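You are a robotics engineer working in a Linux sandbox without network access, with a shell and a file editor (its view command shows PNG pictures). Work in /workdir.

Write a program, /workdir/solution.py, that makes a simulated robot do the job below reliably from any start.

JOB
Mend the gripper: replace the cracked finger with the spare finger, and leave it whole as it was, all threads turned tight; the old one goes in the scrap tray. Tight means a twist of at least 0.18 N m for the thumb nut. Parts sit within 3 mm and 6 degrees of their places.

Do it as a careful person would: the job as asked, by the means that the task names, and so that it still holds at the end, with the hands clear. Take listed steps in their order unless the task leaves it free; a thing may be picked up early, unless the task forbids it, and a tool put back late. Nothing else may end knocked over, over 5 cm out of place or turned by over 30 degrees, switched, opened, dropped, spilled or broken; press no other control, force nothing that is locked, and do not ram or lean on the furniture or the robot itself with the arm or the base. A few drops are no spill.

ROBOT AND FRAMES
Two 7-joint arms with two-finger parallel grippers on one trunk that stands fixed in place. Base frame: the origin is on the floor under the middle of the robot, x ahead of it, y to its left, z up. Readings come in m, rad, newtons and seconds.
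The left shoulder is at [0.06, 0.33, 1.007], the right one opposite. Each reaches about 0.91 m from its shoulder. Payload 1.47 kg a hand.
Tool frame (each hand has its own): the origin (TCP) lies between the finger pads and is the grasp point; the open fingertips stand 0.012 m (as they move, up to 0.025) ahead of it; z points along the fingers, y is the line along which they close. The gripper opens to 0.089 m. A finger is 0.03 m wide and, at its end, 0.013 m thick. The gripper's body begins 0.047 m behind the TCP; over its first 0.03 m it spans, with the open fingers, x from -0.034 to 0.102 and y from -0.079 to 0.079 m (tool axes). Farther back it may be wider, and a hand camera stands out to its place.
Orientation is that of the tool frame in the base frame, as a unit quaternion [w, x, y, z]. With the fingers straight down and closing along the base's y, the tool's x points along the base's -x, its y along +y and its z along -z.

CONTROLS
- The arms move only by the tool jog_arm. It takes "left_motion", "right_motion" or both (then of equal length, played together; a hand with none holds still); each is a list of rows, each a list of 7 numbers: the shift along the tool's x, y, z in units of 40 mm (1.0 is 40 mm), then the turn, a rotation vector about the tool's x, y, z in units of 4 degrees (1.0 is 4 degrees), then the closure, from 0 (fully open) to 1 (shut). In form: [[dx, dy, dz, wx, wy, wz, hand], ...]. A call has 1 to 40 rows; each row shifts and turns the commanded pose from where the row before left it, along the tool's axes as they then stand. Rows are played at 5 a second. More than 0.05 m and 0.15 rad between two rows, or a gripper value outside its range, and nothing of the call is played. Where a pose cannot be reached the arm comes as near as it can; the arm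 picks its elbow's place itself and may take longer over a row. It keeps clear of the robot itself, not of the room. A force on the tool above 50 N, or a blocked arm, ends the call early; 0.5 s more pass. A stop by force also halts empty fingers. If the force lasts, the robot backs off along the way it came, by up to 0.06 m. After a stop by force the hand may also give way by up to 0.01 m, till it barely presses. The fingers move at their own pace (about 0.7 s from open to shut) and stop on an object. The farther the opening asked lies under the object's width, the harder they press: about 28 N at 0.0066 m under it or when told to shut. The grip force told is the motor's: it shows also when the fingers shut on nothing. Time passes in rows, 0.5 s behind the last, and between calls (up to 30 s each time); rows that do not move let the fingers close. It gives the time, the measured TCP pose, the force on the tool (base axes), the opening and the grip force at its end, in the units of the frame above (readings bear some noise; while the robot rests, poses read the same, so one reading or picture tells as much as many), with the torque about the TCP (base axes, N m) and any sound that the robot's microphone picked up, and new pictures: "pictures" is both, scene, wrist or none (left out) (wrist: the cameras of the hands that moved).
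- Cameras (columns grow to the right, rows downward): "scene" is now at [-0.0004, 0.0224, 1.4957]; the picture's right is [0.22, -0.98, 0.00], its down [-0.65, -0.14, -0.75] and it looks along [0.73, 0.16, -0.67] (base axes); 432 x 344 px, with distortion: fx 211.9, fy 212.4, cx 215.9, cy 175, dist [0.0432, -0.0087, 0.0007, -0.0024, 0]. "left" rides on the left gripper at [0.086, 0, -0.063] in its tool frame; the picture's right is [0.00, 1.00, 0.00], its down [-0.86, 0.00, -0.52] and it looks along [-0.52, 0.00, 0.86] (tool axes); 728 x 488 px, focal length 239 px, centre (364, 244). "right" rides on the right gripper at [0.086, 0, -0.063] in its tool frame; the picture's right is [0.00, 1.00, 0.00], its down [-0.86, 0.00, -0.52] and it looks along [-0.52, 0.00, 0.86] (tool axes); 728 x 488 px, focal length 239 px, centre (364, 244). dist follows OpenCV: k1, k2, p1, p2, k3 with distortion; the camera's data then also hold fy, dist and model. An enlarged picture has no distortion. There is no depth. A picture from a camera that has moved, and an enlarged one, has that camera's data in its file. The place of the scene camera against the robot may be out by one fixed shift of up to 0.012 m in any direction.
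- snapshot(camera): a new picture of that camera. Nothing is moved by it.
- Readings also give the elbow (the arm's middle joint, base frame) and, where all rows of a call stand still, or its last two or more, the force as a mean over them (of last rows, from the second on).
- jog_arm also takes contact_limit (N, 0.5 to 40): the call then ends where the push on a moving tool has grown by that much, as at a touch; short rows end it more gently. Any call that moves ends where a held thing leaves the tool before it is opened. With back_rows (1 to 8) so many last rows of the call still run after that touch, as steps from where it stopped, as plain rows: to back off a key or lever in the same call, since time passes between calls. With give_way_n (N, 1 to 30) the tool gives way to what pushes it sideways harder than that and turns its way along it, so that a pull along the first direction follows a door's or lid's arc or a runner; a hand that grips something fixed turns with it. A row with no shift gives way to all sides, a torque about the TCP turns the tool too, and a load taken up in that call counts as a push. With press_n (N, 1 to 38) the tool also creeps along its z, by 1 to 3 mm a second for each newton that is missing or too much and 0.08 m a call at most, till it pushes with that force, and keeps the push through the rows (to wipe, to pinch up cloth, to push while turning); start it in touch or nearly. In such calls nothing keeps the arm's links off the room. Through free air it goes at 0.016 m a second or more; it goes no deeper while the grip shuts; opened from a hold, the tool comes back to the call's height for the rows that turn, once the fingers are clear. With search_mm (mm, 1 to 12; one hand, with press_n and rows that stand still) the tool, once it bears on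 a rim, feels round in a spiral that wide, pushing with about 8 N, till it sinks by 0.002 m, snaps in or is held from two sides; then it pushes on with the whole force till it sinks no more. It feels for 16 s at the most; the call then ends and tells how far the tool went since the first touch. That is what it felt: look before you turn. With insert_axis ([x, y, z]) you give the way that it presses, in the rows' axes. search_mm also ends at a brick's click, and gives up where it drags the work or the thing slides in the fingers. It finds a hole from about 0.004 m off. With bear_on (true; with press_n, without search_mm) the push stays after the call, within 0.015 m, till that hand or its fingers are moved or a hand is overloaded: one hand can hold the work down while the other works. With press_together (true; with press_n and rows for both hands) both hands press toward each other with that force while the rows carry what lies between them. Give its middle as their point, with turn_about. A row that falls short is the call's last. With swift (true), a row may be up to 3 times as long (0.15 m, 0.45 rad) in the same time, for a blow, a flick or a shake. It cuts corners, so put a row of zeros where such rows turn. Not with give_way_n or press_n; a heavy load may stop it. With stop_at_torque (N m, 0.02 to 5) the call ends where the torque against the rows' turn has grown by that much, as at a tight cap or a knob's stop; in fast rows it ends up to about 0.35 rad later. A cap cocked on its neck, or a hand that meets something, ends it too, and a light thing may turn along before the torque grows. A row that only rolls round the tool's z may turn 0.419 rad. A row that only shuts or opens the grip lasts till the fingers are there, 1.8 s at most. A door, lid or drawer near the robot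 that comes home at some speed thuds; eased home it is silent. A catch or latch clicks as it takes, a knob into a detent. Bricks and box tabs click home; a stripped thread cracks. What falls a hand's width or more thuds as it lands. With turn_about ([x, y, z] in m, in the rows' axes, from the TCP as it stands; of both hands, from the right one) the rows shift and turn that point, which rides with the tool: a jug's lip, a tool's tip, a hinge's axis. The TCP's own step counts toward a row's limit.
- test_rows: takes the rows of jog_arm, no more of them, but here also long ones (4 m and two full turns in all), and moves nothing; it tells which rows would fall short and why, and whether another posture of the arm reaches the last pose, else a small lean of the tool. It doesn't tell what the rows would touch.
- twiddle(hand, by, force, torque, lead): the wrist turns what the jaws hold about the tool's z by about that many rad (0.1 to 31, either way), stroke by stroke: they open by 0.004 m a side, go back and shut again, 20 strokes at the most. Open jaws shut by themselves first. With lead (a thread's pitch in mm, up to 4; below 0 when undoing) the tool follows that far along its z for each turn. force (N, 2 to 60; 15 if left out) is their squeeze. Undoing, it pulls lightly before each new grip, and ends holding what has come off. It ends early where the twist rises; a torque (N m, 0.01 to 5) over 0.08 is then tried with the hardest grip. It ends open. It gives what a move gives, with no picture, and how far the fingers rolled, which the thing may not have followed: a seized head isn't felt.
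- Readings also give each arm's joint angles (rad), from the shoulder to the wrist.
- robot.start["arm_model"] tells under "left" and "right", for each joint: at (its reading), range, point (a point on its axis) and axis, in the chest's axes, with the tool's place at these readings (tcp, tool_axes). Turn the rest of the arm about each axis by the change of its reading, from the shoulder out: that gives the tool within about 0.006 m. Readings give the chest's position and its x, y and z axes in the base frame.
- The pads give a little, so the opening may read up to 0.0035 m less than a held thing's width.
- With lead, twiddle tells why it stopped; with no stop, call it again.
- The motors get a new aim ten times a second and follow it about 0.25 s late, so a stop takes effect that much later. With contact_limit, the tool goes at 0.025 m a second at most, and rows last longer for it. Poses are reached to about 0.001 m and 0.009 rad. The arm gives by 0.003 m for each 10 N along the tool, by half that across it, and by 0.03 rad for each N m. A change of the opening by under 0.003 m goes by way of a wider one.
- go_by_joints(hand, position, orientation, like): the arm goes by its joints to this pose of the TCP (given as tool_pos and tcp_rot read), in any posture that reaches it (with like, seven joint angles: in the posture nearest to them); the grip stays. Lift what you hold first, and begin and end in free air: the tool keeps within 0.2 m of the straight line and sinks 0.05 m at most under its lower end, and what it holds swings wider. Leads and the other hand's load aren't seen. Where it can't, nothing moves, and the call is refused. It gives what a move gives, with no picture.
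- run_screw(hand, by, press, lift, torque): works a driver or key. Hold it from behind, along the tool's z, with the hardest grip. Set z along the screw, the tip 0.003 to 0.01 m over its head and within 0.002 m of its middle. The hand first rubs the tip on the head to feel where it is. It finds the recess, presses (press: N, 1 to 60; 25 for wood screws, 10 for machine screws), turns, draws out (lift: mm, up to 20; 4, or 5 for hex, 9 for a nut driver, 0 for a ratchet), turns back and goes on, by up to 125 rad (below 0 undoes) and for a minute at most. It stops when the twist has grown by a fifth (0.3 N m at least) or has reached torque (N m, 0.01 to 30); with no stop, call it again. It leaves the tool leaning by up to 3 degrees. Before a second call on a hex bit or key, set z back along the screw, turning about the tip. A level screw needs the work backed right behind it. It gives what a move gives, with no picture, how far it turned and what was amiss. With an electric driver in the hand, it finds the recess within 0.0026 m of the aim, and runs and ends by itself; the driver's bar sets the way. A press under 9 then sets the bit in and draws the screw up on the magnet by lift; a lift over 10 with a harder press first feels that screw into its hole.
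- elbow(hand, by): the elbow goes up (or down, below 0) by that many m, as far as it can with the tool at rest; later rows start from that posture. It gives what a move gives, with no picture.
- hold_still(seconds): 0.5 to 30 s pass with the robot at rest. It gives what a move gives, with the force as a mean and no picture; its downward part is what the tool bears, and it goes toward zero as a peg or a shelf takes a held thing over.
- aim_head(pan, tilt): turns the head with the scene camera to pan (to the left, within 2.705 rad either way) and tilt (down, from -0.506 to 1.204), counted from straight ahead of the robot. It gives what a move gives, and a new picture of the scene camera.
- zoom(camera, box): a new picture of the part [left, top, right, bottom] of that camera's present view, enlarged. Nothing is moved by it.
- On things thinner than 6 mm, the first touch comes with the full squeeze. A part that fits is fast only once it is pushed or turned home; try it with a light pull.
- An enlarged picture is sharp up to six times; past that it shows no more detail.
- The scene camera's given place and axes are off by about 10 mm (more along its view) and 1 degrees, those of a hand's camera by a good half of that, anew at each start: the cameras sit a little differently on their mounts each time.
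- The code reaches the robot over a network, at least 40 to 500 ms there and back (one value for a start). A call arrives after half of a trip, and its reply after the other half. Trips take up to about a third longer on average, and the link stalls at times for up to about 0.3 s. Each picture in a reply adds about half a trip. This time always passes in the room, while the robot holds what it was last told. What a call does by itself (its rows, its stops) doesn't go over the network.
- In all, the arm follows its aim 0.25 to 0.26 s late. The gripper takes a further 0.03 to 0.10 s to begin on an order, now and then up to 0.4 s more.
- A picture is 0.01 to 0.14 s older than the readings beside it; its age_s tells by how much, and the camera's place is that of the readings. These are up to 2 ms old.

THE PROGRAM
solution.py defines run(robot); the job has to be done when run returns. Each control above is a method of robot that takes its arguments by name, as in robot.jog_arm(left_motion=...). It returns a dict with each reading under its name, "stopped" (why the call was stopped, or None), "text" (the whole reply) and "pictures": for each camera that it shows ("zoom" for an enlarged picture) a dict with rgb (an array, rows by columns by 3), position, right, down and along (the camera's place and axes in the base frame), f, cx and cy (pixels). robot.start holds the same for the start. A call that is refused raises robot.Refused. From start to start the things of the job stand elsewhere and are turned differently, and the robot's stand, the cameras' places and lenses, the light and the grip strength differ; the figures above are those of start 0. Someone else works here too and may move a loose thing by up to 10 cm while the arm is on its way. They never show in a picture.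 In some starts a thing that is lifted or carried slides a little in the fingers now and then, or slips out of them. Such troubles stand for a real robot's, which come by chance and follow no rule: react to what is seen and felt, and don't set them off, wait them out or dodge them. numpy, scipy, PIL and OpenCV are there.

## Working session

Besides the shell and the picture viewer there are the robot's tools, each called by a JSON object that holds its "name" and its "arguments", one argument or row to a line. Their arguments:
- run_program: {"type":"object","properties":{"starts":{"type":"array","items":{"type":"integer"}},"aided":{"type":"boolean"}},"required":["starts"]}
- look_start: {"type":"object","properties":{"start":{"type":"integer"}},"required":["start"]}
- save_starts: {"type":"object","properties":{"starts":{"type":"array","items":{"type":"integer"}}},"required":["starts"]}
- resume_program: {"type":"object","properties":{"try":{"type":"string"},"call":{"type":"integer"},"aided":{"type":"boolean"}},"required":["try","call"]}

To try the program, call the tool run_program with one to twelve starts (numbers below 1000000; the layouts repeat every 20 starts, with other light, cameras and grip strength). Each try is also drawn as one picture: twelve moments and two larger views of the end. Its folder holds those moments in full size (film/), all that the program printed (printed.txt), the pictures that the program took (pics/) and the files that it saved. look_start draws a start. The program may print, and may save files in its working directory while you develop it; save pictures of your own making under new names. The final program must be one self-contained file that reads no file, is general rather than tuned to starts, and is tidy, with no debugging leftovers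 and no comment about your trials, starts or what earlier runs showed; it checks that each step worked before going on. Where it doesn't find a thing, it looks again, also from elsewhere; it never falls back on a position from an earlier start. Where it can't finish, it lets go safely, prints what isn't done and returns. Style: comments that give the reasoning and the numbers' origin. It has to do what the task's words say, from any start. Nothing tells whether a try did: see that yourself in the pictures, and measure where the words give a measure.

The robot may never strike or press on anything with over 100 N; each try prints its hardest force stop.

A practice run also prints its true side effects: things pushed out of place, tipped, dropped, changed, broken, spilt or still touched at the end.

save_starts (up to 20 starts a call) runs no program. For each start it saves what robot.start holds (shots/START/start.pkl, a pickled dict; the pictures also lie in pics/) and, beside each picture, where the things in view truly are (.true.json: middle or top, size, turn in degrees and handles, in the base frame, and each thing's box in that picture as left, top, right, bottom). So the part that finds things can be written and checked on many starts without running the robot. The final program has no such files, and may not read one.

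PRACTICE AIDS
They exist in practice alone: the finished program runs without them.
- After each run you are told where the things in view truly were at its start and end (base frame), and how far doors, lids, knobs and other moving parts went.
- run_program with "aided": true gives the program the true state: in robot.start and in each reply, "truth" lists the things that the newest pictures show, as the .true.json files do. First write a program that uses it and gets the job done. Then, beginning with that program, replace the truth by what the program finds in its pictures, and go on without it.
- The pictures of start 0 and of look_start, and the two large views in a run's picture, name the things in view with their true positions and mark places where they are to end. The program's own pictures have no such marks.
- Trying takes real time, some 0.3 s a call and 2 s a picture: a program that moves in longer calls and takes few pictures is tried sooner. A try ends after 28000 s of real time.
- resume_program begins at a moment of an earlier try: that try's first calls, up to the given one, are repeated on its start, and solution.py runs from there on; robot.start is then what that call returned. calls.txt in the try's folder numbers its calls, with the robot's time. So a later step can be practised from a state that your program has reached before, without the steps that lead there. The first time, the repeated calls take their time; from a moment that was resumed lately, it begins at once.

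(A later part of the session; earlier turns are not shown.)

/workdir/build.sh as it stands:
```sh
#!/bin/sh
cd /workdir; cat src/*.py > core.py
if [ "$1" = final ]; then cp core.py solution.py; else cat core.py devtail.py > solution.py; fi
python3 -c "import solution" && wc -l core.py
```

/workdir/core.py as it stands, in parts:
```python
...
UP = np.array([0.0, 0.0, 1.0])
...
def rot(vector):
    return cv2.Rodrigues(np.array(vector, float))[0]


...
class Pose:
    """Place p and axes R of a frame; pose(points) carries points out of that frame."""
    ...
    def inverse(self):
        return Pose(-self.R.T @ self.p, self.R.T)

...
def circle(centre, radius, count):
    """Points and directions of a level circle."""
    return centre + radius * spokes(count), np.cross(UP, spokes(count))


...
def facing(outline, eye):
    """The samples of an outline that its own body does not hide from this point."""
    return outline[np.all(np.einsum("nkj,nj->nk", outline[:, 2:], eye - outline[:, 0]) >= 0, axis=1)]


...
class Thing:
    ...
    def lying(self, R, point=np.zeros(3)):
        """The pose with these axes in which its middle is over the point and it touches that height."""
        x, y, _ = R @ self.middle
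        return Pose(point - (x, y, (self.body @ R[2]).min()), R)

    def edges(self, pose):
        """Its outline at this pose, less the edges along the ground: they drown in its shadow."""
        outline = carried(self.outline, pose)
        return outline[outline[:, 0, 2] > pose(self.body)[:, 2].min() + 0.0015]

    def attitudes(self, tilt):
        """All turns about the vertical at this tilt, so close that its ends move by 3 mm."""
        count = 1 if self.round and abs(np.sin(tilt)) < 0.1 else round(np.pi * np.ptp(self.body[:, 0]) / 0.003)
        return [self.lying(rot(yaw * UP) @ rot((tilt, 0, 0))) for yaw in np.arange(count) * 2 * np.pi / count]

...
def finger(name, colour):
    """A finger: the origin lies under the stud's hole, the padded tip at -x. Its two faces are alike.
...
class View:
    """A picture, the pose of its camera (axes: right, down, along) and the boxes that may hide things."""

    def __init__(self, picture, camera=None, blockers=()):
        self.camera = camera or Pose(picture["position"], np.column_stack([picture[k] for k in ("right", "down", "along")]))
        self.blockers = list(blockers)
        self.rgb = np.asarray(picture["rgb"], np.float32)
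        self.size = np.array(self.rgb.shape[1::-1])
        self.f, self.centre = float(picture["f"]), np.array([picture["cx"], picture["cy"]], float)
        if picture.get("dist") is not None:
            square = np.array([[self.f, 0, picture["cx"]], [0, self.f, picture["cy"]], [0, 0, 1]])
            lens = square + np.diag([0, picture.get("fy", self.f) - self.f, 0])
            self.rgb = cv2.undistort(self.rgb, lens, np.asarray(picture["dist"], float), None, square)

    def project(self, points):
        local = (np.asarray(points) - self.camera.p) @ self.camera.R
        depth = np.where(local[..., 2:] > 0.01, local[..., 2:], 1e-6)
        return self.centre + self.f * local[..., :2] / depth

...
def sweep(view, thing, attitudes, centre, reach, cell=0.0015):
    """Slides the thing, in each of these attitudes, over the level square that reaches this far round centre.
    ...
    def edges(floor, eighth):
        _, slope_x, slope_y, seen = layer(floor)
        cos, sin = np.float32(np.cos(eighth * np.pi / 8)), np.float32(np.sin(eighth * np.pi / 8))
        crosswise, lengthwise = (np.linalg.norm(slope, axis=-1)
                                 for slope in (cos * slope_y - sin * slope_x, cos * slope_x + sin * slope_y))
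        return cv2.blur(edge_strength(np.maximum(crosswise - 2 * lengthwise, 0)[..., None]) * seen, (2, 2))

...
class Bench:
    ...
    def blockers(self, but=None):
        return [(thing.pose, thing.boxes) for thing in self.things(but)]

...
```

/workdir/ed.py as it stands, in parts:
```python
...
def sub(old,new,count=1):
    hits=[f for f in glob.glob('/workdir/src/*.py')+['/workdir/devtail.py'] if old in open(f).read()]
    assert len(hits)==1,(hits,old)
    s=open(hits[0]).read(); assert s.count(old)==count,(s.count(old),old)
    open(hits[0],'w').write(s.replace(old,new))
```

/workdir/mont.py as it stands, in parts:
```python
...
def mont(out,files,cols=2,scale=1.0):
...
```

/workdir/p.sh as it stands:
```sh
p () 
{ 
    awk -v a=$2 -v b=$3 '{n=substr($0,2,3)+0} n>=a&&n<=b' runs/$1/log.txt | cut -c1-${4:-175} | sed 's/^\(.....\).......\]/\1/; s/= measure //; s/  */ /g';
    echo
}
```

```bash
cd /workdir && python3 summ.py runs/030_*; . ./p.sh; p 030_start113 100 142 170 | sed 's/ q \[[^]]*\]//'
```

```text
030_start103 300 tw-14 tw-14 tw-5. T@41(z99) T@44(z99) T@47(z99) DROP@49:thu OFF@51 [-1.6 0.7 -0.7] 0.561 T@52(z99) T@61(z102) DROP@66:thu RECOVER@68 P:colR OFF@74 [ 1.1 -4.5 1.3] 0.007 P:craL SLID@107[-0.3 -0.2  3.8]3 P:spaR DROP@122:spa T@129(z107) T@135(z106) T@141(z110) T@147(z107) T@153(z81) P:colR T@172(z102) T@178(z102) T@187(z102) SLID@195[-1.1  0.   0.8]4 P:thuR/12  RECOVER@208 tilt@216:thu180 P:thuR/23 tilt@219:thu180 OFF@223 [-3.2 1.7 -6.5] 0.008 P:thuR/23 tilt@225:thu180 tilt@229:thu180 tilt@231:thu97 tilt@235:thu90 P:thuR tilt@237:thu90 P:thuR tilt@239:thu90 P:thuR tilt@241:thu90 tilt@245:thu90 tilt@247:thu30 SLID@247[-1.8  0.2 10.8]1 P:thuR tw14. tw14. OFF@284 [ 4.1 -1.2 -2.1] 0.004 tw7.8! tw0.0! | gri0.90 spa0.80 thu0.77 col0.84 cra0.78 tray0.47
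030_start105 196 none@10:spa none@12:spa tw-14 tw-14 tw-7. T@44(z99) DROP@46:thu OFF@48 [ 0. -0. -0.7] 0.582 T@49(z99) DROP@54:thu RECOVER@56 P:colL P:craL P:spaL T@104(z84) WIGGLE@107  P:colL DROP@123:col RECOVER@125 P:colL T@140(z88) P:thuL T@158(z101) tw14. tw14. tw7.8! tw0.0! | gri0.91 spa0.72 thu0.86 col0.84 cra0.87 tray0.47
030_start108 215 OFF@6 [ 1.8 -0.9 4.6] 0.004 tw-14 tw-14 T@34(z99) DROP@36:thu OFF@38 [ 0. -0.1 -0.7] 0.469 T@39(z99) T@42(z100) T@45(z100) tw-6. OFF@63 [2.1 3.4 2.2] 0.008 P:colR P:craL P:spaR DROP@112:spa none@118:thu none@121:col P:spaR SLID@135[-0.1  0.   0.6]-7 T@139(z79) P:colR P:thuR DROP@169:thu T@176(z106) tw14. tw14. tw7.8! tw0.0! | gri0.87 spa0.73 thu0.77 col0.76 cra0.81 tray0.43
030_start109 340 none@10:spa tw-14 tw-11 tw-11 T@43(z100) DROP@45:thu OFF@47 [-0.5 -1.1 -0.6] 0.423 DROP@53:thu P:colR P:craL  RECOVER@83 P:craL DROP@104:cra RECOVER@106 OFF@108 [-2.1 -3.4 -4.2] 0.003 P:craL OFF@121 [ 3.2 -3.1 0.9] 0.007 P:spaR none@139:thu none@142:col P:spaR RECOVER@154 P:spaR DROP@169:spa RECOVER@171 P:spaR OFF@182 [-0.5 0.5 4.9] 0.007 P:spaR P:spaR T@191(z37) P:spaR T@195(z38) P:spaL OFF@203 [-1.2 -1.9 -5.6] 0.008 none@208:col P:spaL T@224(z102) T@230(z103) P:colR T@255(z101) T@261(z101) T@267(z101) T@273(z103) T@279(z103) T@285(z88) P:thuR tw14. tw14. tw7.8! tw0.2! | gri0.90 spa0.69 thu0.77 col0.98 cra0.75 tray0.37
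030_start111 260 tw-14 tw-14 tw-5. tw-3. T@48(z98) DROP@53:thu RECOVER@55 none@61:thu tilt@67:thu180 P:colR none@78:thu none@80:spa P:craL P:thuR/23 tilt@108:thu180 tilt@112:thu179 tilt@116:thu98 tilt@120:thu90 P:thuR/12 tilt@122:thu90 tilt@126:thu89 tilt@131:thu19 P:spaR  RECOVER@144 P:spaR T@162(z82) WIGGLE@165  P:colR DROP@181:col RECOVER@183 P:colR T@194(z37) P:colR SLID@204[-1.4  0.1  1.4]2 P:thuR T@222(z101) tw14. tw14. tw7.8! tw0.3! | gri0.91 spa0.67 thu0.65 col0.74 cra0.94 tray0.57
030_start113 142 tw-14 tw-14 tw-6. T@39(z100) T@42(z100) DROP@47:thu RECOVER@49 tilt@61:thu53 P:colR DROP@70:col RECOVER@72 P:colR tilt@85:thu53 P:craL P:thuR tilt@113:thu53 tilt@117:thu55 DROP@118:thu RECOVER@120 tilt@132:thu53 P:thuR/12 tilt@135:thu53 tilt@139:thu53 tilt@140:thu54 | gri0.91 spa0.95 thu0.82 col0.89 cra0.88 tray0.50
030_start115 383 none@11:spa tw-14 tw-14 tw-9. OFF@44 [-0.2 2.5 -5.6] 0.004 none@45:tray OFF@48 [-1.2 -2.5 4.4] 0.002 none@52:tray P:colL none@67:tray P:craR DROP@85:cra RECOVER@87 none@111:cra OFF@112 [-4.2 -1.6 -2.7] 0.007 none@132:cra none@152:cra none@174:cra none@197:cra none@207:cra none@219:cra none@240:cra OFF@243 [-4.5 1.2 -2.4] 0.009 none@251:cra none@270:cra OFF@273 [-4.  4. -0.9] 0.01 none@279:cra none@288:cra none@306:cra none@325:cra none@347:cra OFF@348 [ 1.5 1.8 -5.5] 0.006 none@364:cra none@381:cra | gri0.93 spa0.86 thu0.84 col0.88 cra0.85 tray0.66
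030_start116 251 tw-14 tw-14 tw-6. T@39(z99) T@42(z99) DROP@44:thu OFF@46 [ 0.3 0.2 -0.5] 0.56 T@47(z99) T@50(z100) T@59(z99) SLID@65[1.  0.  1.7]-1 P:colR none@80:spa P:craR P:spaR P:spaR DROP@124:spa RECOVER@126 P:spaR DROP@138:spa RECOVER@140 P:spaR T@155(z100) T@161(z82) WIGGLE@164  P:colR T@186(z100) SLID@194[-2.5  0.1  1.9]4 P:thuR SLID@214[ 0.  -0.1  1.8]-0 T@215(z102) tw14. tw14. tw7.6! tw0.3! OFF@250 [-1.6 -1.9 -4.1] 0.011 | gri0.90 spa0.78 thu0.85 col0.75 cra0.87 tray0.46
[100 335.8] left cracked finger 0.95 [ 1. -1.6 83.5] y0.0 t3.4
[100 335.8] = inspect left True [67.9 -0. 27.5] pitch -3.3
[101 341.0] jog l le=18 [-27.6 277.8 65.5] y0.2 t176.8 F [-1 -1 0] w 26.0 
[101 341.0] > find scrap tray left
[102 341.0] = spot_tray 0.25 s0.62 s0.59 [ 3.3 278. -0.9] y0.2 t0.0
[103 341.0] left cracked finger 0.88 [ 38.6 277.9 34.2] y0.2 t0.5
[103 341.0] = inspect left True [67.9 0.1 27.5] pitch -2.8
[104 347.2] jog l le=17 co=6 [-26.7 278.3 35.3] y0.2 t177.1 F [-1 -1 2] w 26.0 
[105 348.7] jog l le=2 [-26. 278.7 34.4] y0.2 t177.1 F [0 0 0] w 39.9 
[106 350.0] jog l le=2 [-27.8 279.1 62. ] y0.2 t177.2 F [0 1 0] w 39.9 
[106 350.0] > find cracked finger left
[107 350.0] left cracked finger 0.92 [ 39.1 278.5 3.3] y0.2 t0.1
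[108 350.0] = spot_tray 0.12 s0.60 s0.59 [ 3.3 278. -0.9] y0.2 t0.0
[108 350.0] > bring thumb nut on the bench
[108 350.0] > pick thumb nut on the bench
[108 350.0] = plan_grasp thumb nut on the bench right [ 15. -85. 32.7] y47.1 t180.0 open 0.042
[109 357.0] jog l le=23 [-279.5 522.3 308. ] y11.7 t179.6 F [ 1 0 -1] w 39.9 
[110 358.3] go_ l [-277.7 523.1 307.1] y11.7 t179.7 F [-1 0 0] w 39.9 
[111 359.8] jog r ri=2 [-277.2 -255.7 306.7] y-11.2 t179.6 F [ 0 0 -1] w 41.7 
[112 365.3] jog r ri=23 [ 15.6 -83.6 61.2] y47.1 t179.6 F [0 0 0] w 41.7 
[112 365.3] > find thumb nut right
[113 365.3] right thumb nut 0.85 [ 2.3 -97.2 6.4] y136.0 t53.3
[114 370.0] jog r ri=16 co=6 [ 14.5 -83.5 31.7] y46.1 t179.9 F [-1 0 1] w 41.7 
[115 371.5] jog r ri=2 [ 14.5 -83.5 31.9] y46.1 t179.9 F [0 0 0] w 26.0 
[116 373.3] jog r ri=5 co=6 [ 15.3 -84.4 38.2] y46.1 t179.9 F [0 0 0] w 26.0 
[116 373.3] > place right on the bench
[117 373.3] right thumb nut 0.96 [ 1.1 -99.2 13.7] y46.0 t55.0
[117 373.3] = inspect right True [-20.6 -0. 24.4] pitch 55.1
[118 376.4] jog r ri=6 [ 4.2 -100.6 50. ] y29.5 t157.0 F [ 0 1 -1] w 26.0 
[118 376.4] DROP thumb nut [ -4. -105.3 19.4] y29.5 t32.1
[119 377.9] jog r ri=2 [ 5.4 -102.2 50.7] y29.5 t157.1 F [0 0 0] w 38.2 
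[120 379.6] jog r ri=3 [ 5.4 -102.1 50.7] y29.5 t157.1 F [ 0 -1 0] w 0.0 
[120 379.6] > recover thumb nut right
[121 381.1] jog r ri=2 [ 5.4 -102.2 50.7] y29.5 t157.1 F [0 0 0] w 3.9 
[122 382.3] jog r ri=2 [ 4. -101.3 76. ] y29.5 t156.9 F [1 0 0] w 3.9 
[123 384.0] jog r ri=2 [ 3.9 -101.2 75.5] y29.5 t157.1 F [0 0 0] w 60.0 
[123 384.0] > find thumb nut right
[132 384.0] right thumb nut s0.34 0.29 0.28 s0.02 s0.02 s0.27 0.25 0.35 s0.02 s0.02 s0.32 0.31 0.35 1.00 [ -8.5 -107.2 5.1] y-61.7 t53.3
[132 384.0] > pick thumb nut on the bench
[132 384.0] = plan_grasp thumb nut on the bench right [ -29.8 -116. 28. ] y22.5 t168.5 open 0.042
[133 393.5] jog r ri=2 [ 3.9 -101.2 75.5] y29.5 t157.1 F [-1 0 0] w 41.8 
[134 395.2] jog r ri=4 [ -28.4 -114.7 64.4] y22.5 t168.5 F [ 0 0 -1] w 41.8 
[134 395.2] > find thumb nut right
[135 395.2] right thumb nut 0.98 [ -6.7 -106.1 5.9] y-62.1 t53.4
[136 400.5] jog r ri=19 co=6 [ -27.7 -117.2 31. ] y22.2 t168.6 F [0 0 0] w 41.8 
[137 402.0] jog r ri=2 [ -27.4 -117.2 31.4] y22.1 t168.5 F [ 1 -1 0] w 25.3 
[138 403.9] jog r ri=5 co=6 [ -28.9 -117.3 38.7] y22.1 t168.5 F [ 0 0 -1] w 25.3 
[138 403.9] > place right on the bench
[139 403.9] right thumb nut 0.72 0.86 [ -8.5 -109. 14.6] y22.4 t53.3
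[139 403.9] = inspect right True [16.8 -0.1 28. ] pitch -41.8
[139 403.9] > place right on the bench
[140 403.9] right thumb nut 0.82 [ -8.4 -108.9 14.6] y22.5 t53.6
[140 403.9] = inspect right True [16.9 -0.2 28. ] pitch -42.1
[141 412.7] jog r ri=31 [-276.2 -255.9 308.2] y-10.7 t179.6 F [ 1 0 -1] w 25.3 
[142 413.9] go_ r [-275.6 -257.3 307.8] y-11.4 t179.8 F [0 0 0] w 25.3 
[142 413.9] stud [ 657. -135.2 739.6] -0.21139811544489256
```

```bash
cd /workdir && . ./p.sh; (p 030_start109 78 84 200; p 030_start109 150 155 200;  p 030_start111 140 145 200; p 030_start103 203 209 200; p 030_start115 80 112 330) | sed 's/ q \[[^]]*\]//'; ls runs/030_start115/pics | sed -n 40,50p; ls runs/030_start115/ | grep -E 'fit(08|09|10|11)' | grep jpg | tr '\n' ' '
```

```text
[ 78 291.1] left gripper 0.94 [ 0.4 36. 0.8] y-0.1 t0.2
[ 78 291.1] > find cracked finger left
[ 79 291.1] left cracked finger 0.99 [ 0.2 0.6 49.9] y0.3 t2.0
[ 80 296.7] jog l le=23 co=6 [-28.1 0.4 76.4] y0.0 t179.7 F [0 1 0] w 35.9 
[ 81 298.1] jog l le=2 [-28.5 0.3 76.6] y0.0 t179.8 F [ 0 -2 0] w 19.8 
[ 82 302.0] jog l le=17 co=6 [-28.1 1.6 105.4] y0.0 t179.7 F [-1 0 0] w 0.0 stopped in row 17 (left hand): the held thing left the tool
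[ 83 303.1] > recover cracked finger left
[ 84 304.2] jog l le=2 [-28.1 1.7 105.2] y0.0 t179.7 F [0 0 0] w 4.1 

[150 401.9] jog r ri=19 co=6 [ 59.5 -213.9 26.4] y95.8 t179.9 F [-1 0 0] w 34.2 
[151 403.1] jog r ri=2 [ 59.5 -213.9 26.4] y95.8 t179.9 F [0 0 0] w 20.0 
[152 404.6] jog r ri=5 co=6 [ 58.8 -213.5 34.8] y95.8 t179.9 F [1 0 0] w 20.0 
[152 404.6] > place right on the stud
[153 404.6] right spare finger 0.88 [ 55.9 -184. 7.9] y95.9 t0.4
[153 404.6] = inspect right True [29.6 -0. 26.9] pitch -0.4
[154 406.8] jog r ri=6 [ 27.9 -137.7 55.9] y61.8 t179.6 F [0 0 0] w 0.0 
[154 406.8] > recover spare finger right
[155 408.4] jog r ri=2 [ 27.9 -137.6 56. ] y61.8 t179.6 F [1 0 0] w 4.1 

[140 407.9] jog r ri=2 [-115.8 -79.5 28.1] y-17.2 t180.0 F [0 1 0] w 19.9 
[141 409.6] jog r ri=5 co=6 [-116.2 -78.2 34.1] y-17.2 t179.8 F [-1 0 0] w 19.9 
[141 409.6] > place right on the stud
[142 409.6] right spare finger 0.88 [-88. -87.1 6.9] y-17.3 t0.1
[142 409.6] = inspect right True [29.6 0.1 27.2] pitch 0.2
[143 412.1] jog r ri=10 [-59.9 -29.7 98.8] y-6.0 t179.6 F [0 0 1] w 0.0 stopped in row 9 (right hand): the held thing left the tool
[144 413.3] > recover spare finger right
[145 414.8] jog r ri=2 [-60. -31. 98.2] y-6.2 t179.8 F [1 1 0] w 4.1 

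[203 439.7] jog r ri=32 co=6 [-37.5 -49.1 35.7] y91.7 t168.4 F [ 0 0 -1] w 41.6 
[204 441.0] jog r ri=2 [-37.4 -49.1 35.9] y91.7 t168.4 F [-1 0 -1] w 25.6 
[205 442.6] jog r ri=5 co=6 [-36.6 -49.2 44.1] y91.7 t168.4 F [ 0 1 -1] w 25.6 
[205 442.6] > place right on the stud
[206 442.6] right thumb nut 0.98 [-36.7 -38.6 9.2] y91.6 t0.6
[206 442.6] = inspect right True [ 3.4 0. 36.4] pitch 11.1
[207 444.6] jog r ri=17 [-34.7 -38.3 109.1] y76.4 t168.3 F [1 1 0] w 0.0 stopped in row 7 (right hand): the held thing left the tool
[208 445.6] > recover thumb nut right
[209 446.8] jog r ri=2 [-32.7 -38.9 108.7] y76.4 t168.5 F [0 0 0] w 4.0 

[ 80 305.7] right cracked finger 0.97 [-0.2 -0. 50.4] y-0.1 t3.2
[ 81 308.9] jog r ri=9 co=6 [-30.1 1.3 80.2] y-0.3 t179.9 F [-1 1 0] w 36.1 
[ 82 310.2] jog r ri=2 [-30.2 1.4 80.2] y0.3 t179.8 F [ 0 -1 1] w 20.0 
[ 83 314.1] jog r ri=16 co=6 [-29.8 -0.5 112.7] y0.3 t179.8 F [0 1 0] w 20.0 
[ 83 314.1] > place right in the scrap tray
[ 84 314.1] right cracked finger 0.85 [ 0.6 -0.3 82.9] y0.3 t3.1
[ 84 314.1] = inspect right True [30.4 -0. 29.7] pitch -3.2
[ 85 316.4] jog r ri=6 [-64. 3.7 114.3] y33.1 t179.0 F [-1 0 0] w 20.0 
[ 85 316.4] DROP cracked finger [-39. 20. 84.1] y33.1 t2.2
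[ 86 317.7] jog r ri=2 [-63.9 3.8 114.3] y33.0 t179.0 F [0 0 0] w 32.1 
[ 87 319.1] jog r ri=3 [-63.9 3.8 114.3] y33.0 t179.0 F [ 0 0 -1] w 0.0 
[ 87 319.1] > recover cracked finger right
[ 88 320.6] jog r ri=2 [-63.9 3.8 114.3] y33.0 t179.0 F [-1 0 0] w 4.0 
[ 89 321.5] jog r ri=1 [-62.4 4.2 127.6] y33.0 t179.1 F [-1 1 0] w 4.0 
[ 90 323.0] jog r ri=2 [-59.6 5.2 127.7] y33.0 t179.0 F [ 0 -1 0] w 59.7 
[ 90 323.0] > find cracked finger right
[111 323.0] right cracked finger 0.19 0.21 s0.27 0.37 0.32 s0.39 0.17 0.20 s0.37 0.08 0.19 s0.36 0.06 0.18 None
[112 341.4] jog r ri=28 [-284.7 -453.9 304.9] y-11.5 t179.7 F [-1 0 0] w 59.7 
[112 341.4] = OFF [-4.2 -1.6 -2.7] 0.007

047_zoom.png
048_zoom.json
048_zoom.png
053_zoom.json
053_zoom.png
055_left.json
055_left.png
056_zoom.json
056_zoom.png
057_zoom.json
057_zoom.png
fit080.jpg fit084.jpg fit091.jpg fit092.jpg fit094.jpg fit094b.jpg fit095.jpg fit095b.jpg fit096.jpg fit096b.jpg fit097.jpg fit097b.jpg fit098.jpg fit098b.jpg fit099.jpg fit099b.jpg fit100.jpg fit101.jpg fit102.jpg fit103.jpg fit104.jpg fit105.jpg fit106.jpg fit107.jpg fit108.jpg fit109.jpg fit110.jpg fit111.jpg fit115.jpg fit116.jpg fit118.jpg fit118b.jpg fit119.jpg fit119b.jpg 
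```

```bash
cd /workdir && cat mont.py; d=runs/030_start115; ls $d/pics | grep -E 'right|left' | grep png | tr '\n' ' '; python3 mont.py 2 0.9 $d/pics/093_right.png $d/fit091.jpg $d/fit095.jpg $d/fit097.jpg
```

```text
import sys,cv2,numpy as np
def mont(out,files,cols=2,scale=1.0):
    ims=[cv2.imread(f) if isinstance(f,str) else f for f in files]
    H=max(i.shape[0] for i in ims);W=max(i.shape[1] for i in ims)
    o=[]
    for f,i in zip(files,ims):
        c=np.zeros((H,W,3),np.uint8);c[:i.shape[0],:i.shape[1]]=i
        if scale!=1: c=cv2.resize(c,None,fx=scale,fy=scale,interpolation=cv2.INTER_AREA)
        if isinstance(f,str): cv2.putText(c,f.split('/')[-1][:-4],(3,14),0,0.45,(255,255,0),1)
        o.append(c)
    while len(o)%cols: o.append(np.zeros_like(o[0]))
    cv2.imwrite(out,np.vstack([np.hstack(o[i:i+cols]) for i in range(0,len(o),cols)]))
if __name__=='__main__':
    mont('v/m.png',sys.argv[3:],int(sys.argv[1]),float(sys.argv[2]))
000_left.png 000_right.png 009_left.png 011_left.png 012_left.png 016_left.png 055_left.png 063_left.png 079_left.png 108_right.png 133_left.png 153_left.png 176_right.png 199_left.png 223_right.png 233_left.png 244_left.png 267_right.png 279_left.png 299_right.png 308_left.png 316_left.png 336_right.png 356_left.png 379_right.png 396_left.png [ WARN:0@0.016] global loadsave.cpp:275 findDecoder imread_('runs/030_start115/pics/093_right.png'): can't open/read file: check file path/integrity
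Traceback (most recent call last):
  File "/workdir/mont.py", line 14, in <module>
    mont('v/m.png',sys.argv[3:],int(sys.argv[1]),float(sys.argv[2]))
    ~~~~^^^^^^^^^^^^^^^^^^^^^^^^^^^^^^^^^^^^^^^^^^^^^^^^^^^^^^^^^^^^
  File "/workdir/mont.py", line 4, in mont
    H=max(i.shape[0] for i in ims);W=max(i.shape[1] for i in ims)
  File "/workdir/mont.py", line 4, in <genexpr>
    H=max(i.shape[0] for i in ims);W=max(i.shape[1] for i in ims)
          ^^^^^^^
AttributeError: 'NoneType' object has no attribute 'shape'
```

```bash
cd /workdir && d=runs/030_start115; python3 mont.py 2 0.9 $d/pics/108_right.png $d/pics/133_left.png $d/fit091.jpg $d/fit095.jpg
```

```text
(no output)
```

View /workdir/v/m.png

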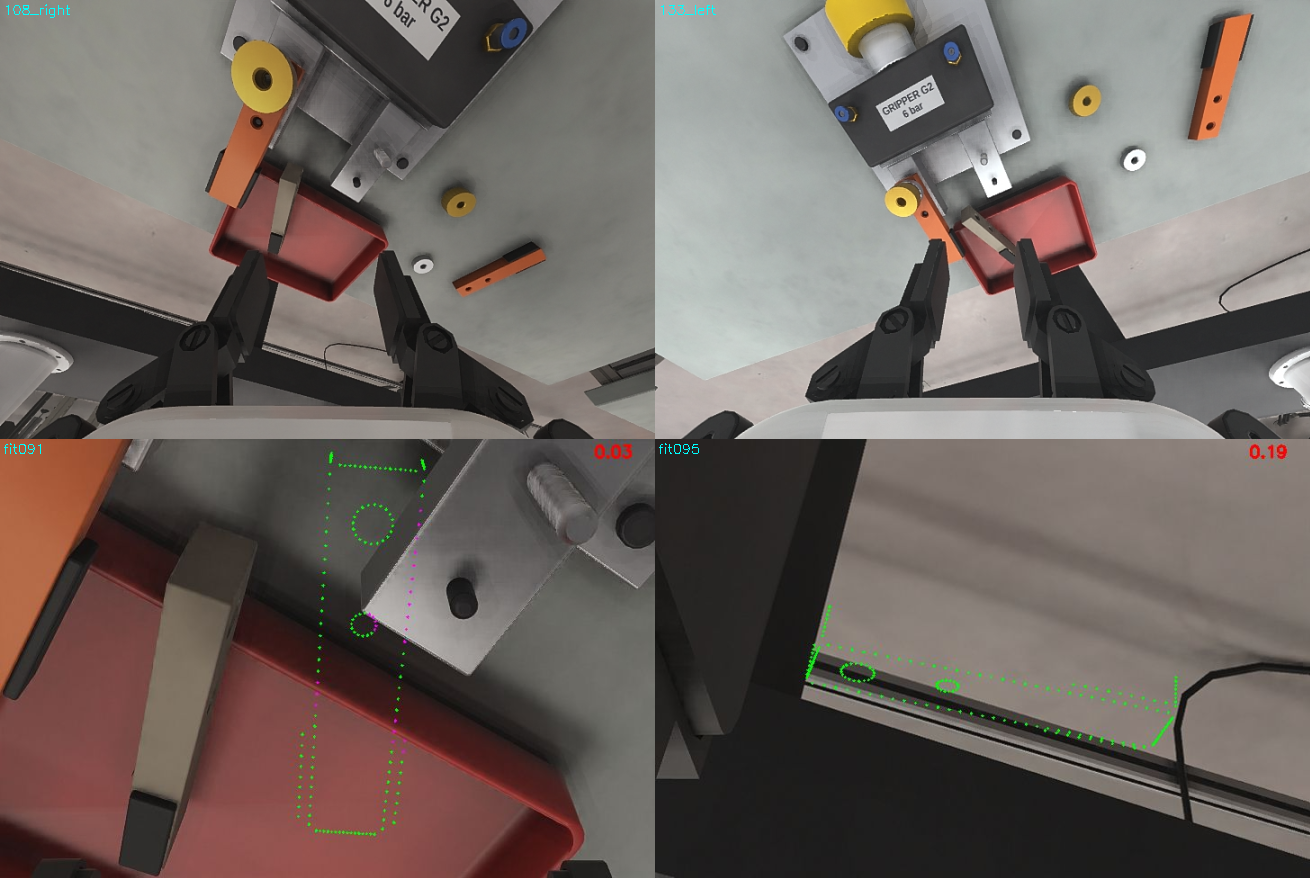

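```bash
cd /workdir && cat ed.py; grep -l "was not found" runs/02[5-8]*/printed.txt; grep -H RESULT runs/02[6-8]*/printed.txt runs/02[6-8]*/log.txt | grep -v -i " ok" | cut -c1-200 | head -40; cat exp_spots.py
```

```text
import glob
def sub(old,new,count=1):
    hits=[f for f in glob.glob('/workdir/src/*.py')+['/workdir/devtail.py'] if old in open(f).read()]
    assert len(hits)==1,(hits,old)
    s=open(hits[0]).read(); assert s.count(old)==count,(s.count(old),old)
    open(hits[0],'w').write(s.replace(old,new))
runs/027_start1/log.txt:[281  620.8] RESULT FAIL the thumb nut was not found [-2.9 -6.4 83.3] y-5.7 t0.3
runs/027_start12/log.txt:[254  575.5] RESULT FAIL the thumb nut lies where no hand can get at it [11.  50.1 11.5] y-2.0 t23.8
runs/027_start12/log.txt:[286  621.0] RESULT FAIL no pick [ -41.9 -143.2    0.2] y3.9 t0.2
runs/027_start16/log.txt:[138  366.0] RESULT FAIL the thumb nut could not be set down on the bench [  -8.6 -124.3   50. ] y-176.7 t108.5
runs/027_start16/log.txt:[318  638.1] RESULT FAIL the spare finger was not found [ 6.2 69.9 93.9] y-20.9 t0.2
runs/027_start16/log.txt:[331  669.1] RESULT FAIL the collar lies where no hand can get at it [-5.2 27.3  7.7] y23.2 t0.0
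runs/027_start2/log.txt:[ 93  350.1] RESULT slipped the cracked finger slipped out
runs/027_start2/log.txt:[179  492.6] RESULT FAIL the collar lies where no hand can get at it [  2.9 -15.6  11.4] y-177.8 t90.0
runs/027_start2/log.txt:[381  910.9] RESULT FAIL the thumb nut was not found [-7.8 28.6 92.3] y-2.1 t0.4
runs/027_start8/log.txt:[117  358.4] RESULT FAIL the collar lies where no hand can get at it [-37.2  14.1   3.1] y-0.2 t2.4
runs/027_start8/log.txt:[402  755.6] RESULT FAIL the spare finger could not be put on the bench [-50.8 -90.7   0.1] y-85.0 t0.0
runs/027_start8/log.txt:[483  866.3] RESULT FAIL the cracked finger could not be put on the bench [ 17.4 -69.1   3.1] y-4.5 t9.9
runs/027_start8/log.txt:[660 1092.7] RESULT FAIL the thumb nut could not be put on the bench [-21.5 -61.5  18.5] y-0.2 t179.9
runs/027_start9/log.txt:[314  798.6] RESULT FAIL the collar could not be put on the bench [ 32.7 -66.8   0.6] y-0.2 t0.1
runs/027_start9/log.txt:[590 1167.3] RESULT FAIL the cracked finger was not found [-9.7 71.1 94.4] y-26.9 t0.3

# drops at chosen places (stud frame), each followed by the program's own recovery
def _run(robot):
    job = Job(robot)
    for arm in job.arms: arm.calibrate()
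    rng = np.random.default_rng(int(abs(job.arms[0].mount.p[0]) * 1e7) + SEED)
    try:
        for name, step in job.steps()[:3]: step()
        if rng.random() < 0.7: job.bring(job.old, TRAY)
    except Trouble as why: _log('FAIL early', why); return
    parts = [job.nut, job.collar, job.spare] + [job.old] * (not job.on_stud(job.old.pose))
    for trial in range(TRIALS):
        if not parts: break
        part = parts[rng.integers(len(parts))]; arm = None
        try:
            for _ in range(4): arm = arm or job.pick(part, BENCH)
            if not arm: raise Trouble('no pick')
            x, y = rng.uniform(-0.02, 0.03), rng.uniform(-0.06, 0.0) if part.round else rng.uniform(-0.06, 0.14)
            if part.round and rng.random() < 0.3: y = rng.uniform(0, 0.03)
            job.go(arm, level(job.stud((x, y, 0.02)), job.stud.yaw + rng.uniform(-0.5, 0.5)) @ arm.hold.inverse())
            _log('DROP', part.name, _P(arm.pose @ arm.hold)); t0 = _N[0]
            arm.set_fingers(arm.opening + 0.012); arm.set_fingers(0); job.recover(part, arm)
            at = _P(part.pose); job.bring(part, BENCH)
            _log('RESULT ok', part.name, at, t0, _N[0] - t0)
        except Slipped as why:
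            _log('RESULT slipped', why); job.recover(part, why.arm)
        except Trouble as why:
            _log('RESULT FAIL', why, _P(part.pose)); parts.remove(part)
            for a in job.arms:
                if a.part: a.set_fingers(0.06)
    job.stand_back()
SEED, TRIALS = 1, 7
```

```bash
cd /workdir && python3 - <<'E'
from ed import sub
# leaning attitudes
sub('''    def attitudes(self, tilt):
        """All turns about the vertical at this tilt, so close that its ends move by 3 mm."""
        count = 1 if self.round and abs(np.sin(tilt)) < 0.1 else round(np.pi * np.ptp(self.body[:, 0]) / 0.003)
        return [self.lying(rot(yaw * UP) @ rot((tilt, 0, 0))) for yaw in np.arange(count) * 2 * np.pi / count]
''','''    def attitudes(self, tilt, pitch=0.0):
        """All turns about the vertical at this tilt and pitch, so close that its ends move by 3 mm."""
        count = 1 if self.round and abs(np.sin(tilt)) < 0.1 else round(np.pi * np.ptp(self.body[:, 0]) / 0.003)
        R = rot((0, pitch, 0)) @ rot((tilt, 0, 0))
        return [self.lying(rot(yaw * UP) @ R) for yaw in np.arange(count) * 2 * np.pi / count]
''')
E
./build.sh; for d in 027_start16 027_start9 030_start115; do ls runs/$d | grep sweep | tr '\n' ' '; echo; done; . ./p.sh; p 027_start16 195 222 150 | grep -v jog; p 027_start9 430 470 150| grep -v jog; grep -n DROP runs/027_start16/log.txt runs/027_start9/log.txt | cut -c1-120
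```

```text
1524 core.py
sweep002.pkl sweep003.pkl sweep006.pkl sweep008.pkl sweep009.pkl sweep042.pkl sweep058.pkl sweep078.pkl sweep090.pkl sweep093.pkl sweep155.pkl sweep169.pkl sweep194.pkl sweep200.pkl sweep205.pkl sweep211.pkl sweep226.pkl sweep230.pkl sweep245.pkl sweep249.pkl sweep255.pkl sweep259.pkl sweep269.pkl sweep280.pkl sweep284.pkl sweep288.pkl sweep297.pkl sweep308.pkl sweep313.pkl 
sweep002.pkl sweep003.pkl sweep006.pkl sweep008.pkl sweep009.pkl sweep011.pkl sweep015.pkl sweep066.pkl sweep082.pkl sweep088.pkl sweep103.pkl sweep119.pkl sweep150.pkl sweep160.pkl sweep171.pkl sweep192.pkl sweep202.pkl sweep222.pkl sweep330.pkl sweep350.pkl sweep370.pkl sweep390.pkl sweep411.pkl sweep432.pkl sweep440.pkl sweep448.pkl sweep467.pkl sweep476.pkl sweep489.pkl sweep498.pkl sweep505.pkl sweep524.pkl sweep541.pkl sweep558.pkl sweep576.pkl sweep605.pkl sweep618.pkl sweep620.pkl 
sweep002.pkl sweep003.pkl sweep007.pkl sweep009.pkl sweep010.pkl sweep013.pkl sweep045.pkl sweep052.pkl sweep067.pkl sweep093.pkl sweep117.pkl sweep136.pkl sweep158.pkl sweep180.pkl sweep203.pkl sweep213.pkl sweep223.pkl sweep246.pkl sweep257.pkl sweep276.pkl sweep285.pkl sweep292.pkl sweep312.pkl sweep331.pkl sweep353.pkl sweep370.pkl 
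[196 455.4] right spare finger s0.09 s0.15 s0.12 s0.09 s0.39 0.46 0.45 s0.19 s0.15 s0.29 0.28 0.32 s0.24 s0.20 None
[197 465.6] = OFF [4.4 2.3 1.4] 0.004
[197 465.6] = calibrate right True [ 87.7 2.4 -55.9]
[201 465.6] right spare finger s0.15 s0.10 s0.08 s0.20 s0.14 s0.14 s0.34 0.50 0.39 s0.21 s0.12 s0.22 s0.19 s0.17 None
[202 473.5] = calibrate right True [ 87.7 2.4 -55.9]
[207 473.5] right spare finger s0.11 s0.20 s0.16 s0.11 s0.37 0.41 0.65 s0.16 s0.15 s0.25 0.36 0.07 s0.25 s0.16 None
[208 483.8] = calibrate right True [ 87.7 2.4 -55.9]
[222 483.8] right spare finger 0.00 0.31 s0.26 0.00 0.33 s0.31 0.00 0.23 s0.29 0.08 0.24 s0.27 0.00 0.35 None

[435 955.4] right cracked finger s0.19 s0.30 0.19 0.32 s0.28 0.00 0.00 s0.25 s0.09 s0.08 s0.06 s0.11 s0.09 s0.07 None
[437 971.6] = calibrate left True [ 88.6 -2.6 -61.2]
[443 971.6] left cracked finger 0.12 0.11 s0.29 0.16 0.21 s0.28 0.18 0.19 s0.20 s0.19 s0.18 s0.19 s0.17 s0.14 None
[445 988.7] = calibrate right True [ 85.2 1.3 -62.3]
[463 988.7] right cracked finger 0.04 0.15 s0.29 0.21 0.26 s0.28 0.07 0.18 s0.27 0.03 0.12 s0.27 0.21 0.47 None
[464 1007.9] = calibrate right True [ 85.2 1.3 -62.3]

runs/027_start16/log.txt:90:[ 70  270.6] DROP thumb nut [-16.  -27.3  83.1] y-25.9 t0.3
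runs/027_start16/log.txt:203:[147  389.3] DROP spare finger [  9.2 123.5  94.5] y-25.5 t0.3
runs/027_start16/log.txt:252:[186  449.0] DROP spare finger [ 6.2 70.2 93.9] y-20.9 t0.1
runs/027_start16/log.txt:332:[325  663.2] DROP collar [ -5.7  27.1 113. ] y23.7 t0.5
runs/027_start9/log.txt:126:[ 95  358.4] DROP collar [-10.6  -7.8  81.5] y20.1 t0.4
runs/027_start9/log.txt:147:[111  393.5] DROP spare finger [11.  -3.  86.2] y-24.2 t0.3
runs/027_start9/log.txt:190:[142  463.2] DROP cracked finger [ 6.2 27.1 95.8] y23.0 t0.3
runs/027_start9/log.txt:246:[184  561.6] DROP cracked finger [ 19.8 107.1  95.5] y-17.1 t0.4
runs/027_start9/log.txt:289:[214  616.6] DROP collar [ -4.  -46.6  56.4] y-5.9 t0.4
runs/027_start9/log.txt:453:[322  823.3] DROP cracked finger [-9.8 71.  94.6] y-26.9 t0.3
runs/027_start9/log.txt:534:[597 1203.8] DROP spare finger [ 8.7 10.5 85.5] y17.5 t0.4
```

```bash
cd /workdir && cat > t20.py <<'E'
import pickle,sys,time,itertools,numpy as np,cv2
from core import *
from mont import mont
np.set_printoptions(precision=1,suppress=True,linewidth=200)
def load(f):
    d=pickle.load(open(f,'rb')); v=View.__new__(View)
    v.camera=Pose(*d['cam']); v.f=d['f']; v.centre=d['c']; v.blockers=[(Pose(p,R),b) for p,R,b in d['blockers']]
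    v.rgb=cv2.imdecode(d['png'],1).astype(np.float32); v.size=np.array(v.rgb.shape[1::-1]); return v,d
ims=[]
for f in sys.argv[1:]:
    v,d=load(f); part=finger('x','grey' if 'crack' in d['name'] else 'orange'); fx=v.blockers[1][0]
    t=time.time(); C=[]
    c0=fx((-0.03,0,0))
    for h,tilt,pitch in itertools.product((0,0.025,0.05),part.rests,(0,0.4,-0.4,0.8,-0.8)):
        for g,s in itertools.islice(sweep(v,part,part.attitudes(tilt,pitch),c0+h*UP,0.11),2): C.append((s,h,tilt,pitch,g))
    C.sort(key=lambda c:-c[0]); print(f,d['name'],f'{time.time()-t:.0f}s')
    im=v.rgb.astype(np.uint8)[...,::-1].copy()
    for k,(s,h,tilt,pitch,g) in enumerate(C[:6]):
        print(f'  {s:.2f} h{h} t{tilt:.1f} p{pitch}',fx.inverse()(g(part.middle))*1e3,round(np.degrees(g.yaw-fx.yaw)))
        if k<2:
            for q in v.project(facing(part.edges(g),v.camera.p)[:,0]): cv2.circle(im,(int(q[0]),int(q[1])),0,[(0,255,0),(255,0,255)][k],-1)
    ims.append(im)
mont('v/m.png',ims,2,0.9)
E
python3 t20.py runs/030_start115/sweep093.pkl runs/030_start115/sweep117.pkl runs/027_start16/sweep194.pkl runs/027_start16/sweep205.pkl runs/027_start9/sweep330.pkl runs/027_start9/sweep350.pkl
```

```text
runs/030_start115/sweep093.pkl cracked finger 21s
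  0.52 h0 t1.6 p0.8 [-79.5  -2.7  41.8] -166
  0.47 h0.05 t1.6 p-0.8 [-10.4  16.4  93.8] 180
  0.46 h0 t1.6 p-0.4 [-82.5  -4.1  30.9] 14
  0.45 h0.025 t1.6 p0 [-46.5   4.6  38. ] 14
  0.44 h0 t1.6 p-0.8 [-78.   -2.7  43.8] 14
  0.44 h0 t1.6 p0.4 [-84.   -4.1  28.1] -166
runs/030_start115/sweep117.pkl cracked finger 21s
  0.46 h0.025 t0.0 p0 [ 41.5 -69.5  31. ] 180
  0.46 h0 t1.6 p0.4 [-105.7  -97.    28.1] 180
  0.46 h0.025 t1.6 p-0.4 [-43.9 -55.4  55.9] 84
  0.46 h0.05 t0.0 p0.8 [ 13.2 -37.8  89. ] -99
  0.45 h0 t0.0 p0 [ 37.  -72.5   6. ] 180
  0.45 h0.025 t1.6 p0.4 [-43.8 -47.9  53.1] 105
runs/027_start16/sweep194.pkl spare finger 21s
  0.38 h0.05 t1.6 p-0.8 [-43.7  22.3  93.8] 3
  0.38 h0.05 t0.0 p0 [-35.2  35.   56. ] -1
  0.35 h0.05 t0.0 p-0.4 [-37.3  32.9  74.4] -1
  0.32 h0.05 t0.0 p0.4 [-38.4  34.   74.4] 179
  0.30 h0.05 t1.6 p-0.8 [-11.9  35.   93.8] -1
  0.30 h0.025 t1.6 p0.4 [-23.6  27.6  53.1] 3
runs/027_start16/sweep205.pkl spare finger 21s
  0.36 h0.05 t1.6 p0.8 [-37.3  39.3  91.8] 175
  0.35 h0.05 t0.0 p0.8 [-49.   38.2  89. ] 186
  0.34 h0.05 t0.0 p0 [-34.1  38.2  56. ] 3
  0.32 h0.05 t0.0 p-0.4 [-35.2  37.1  74.4] 3
  0.31 h0.05 t1.6 p-0.8 [-37.3  39.3  93.8] -1
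  0.30 h0.05 t1.6 p0.4 [-36.2  48.8  78.1] 193
runs/027_start9/sweep330.pkl cracked finger 21s
  0.45 h0.05 t1.6 p-0.4 [60.2 46.2 80.9] -173
  0.45 h0.05 t1.6 p0 [ 3.1 16.4 63. ] 176
  0.43 h0.05 t1.6 p-0.8 [46.7 47.7 93.8] -173
  0.43 h0.05 t1.6 p0.8 [-1.4 14.9 91.8] 169
  0.43 h0.05 t1.6 p0.4 [58.7 47.7 78.1] 7
  0.42 h0.05 t1.6 p0.4 [ 35.9 -15.2  78.1] 3
runs/027_start9/sweep350.pkl cracked finger 21s
  0.52 h0.05 t1.6 p-0.4 [ 37.4 -24.2  80.9] 176
  0.51 h0.05 t1.6 p0 [22.6 16.3 63. ] 176
  0.49 h0.05 t1.6 p0 [ 3.1 17.9 63. ] 176
  0.48 h0.05 t1.6 p0.8 [  4.5 -10.6  91.8] -170
  0.48 h0.05 t1.6 p0.4 [-11.9  16.4  78.1] -4
  0.47 h0.05 t1.6 p-0.4 [22.6 16.3 80.9] -4
```

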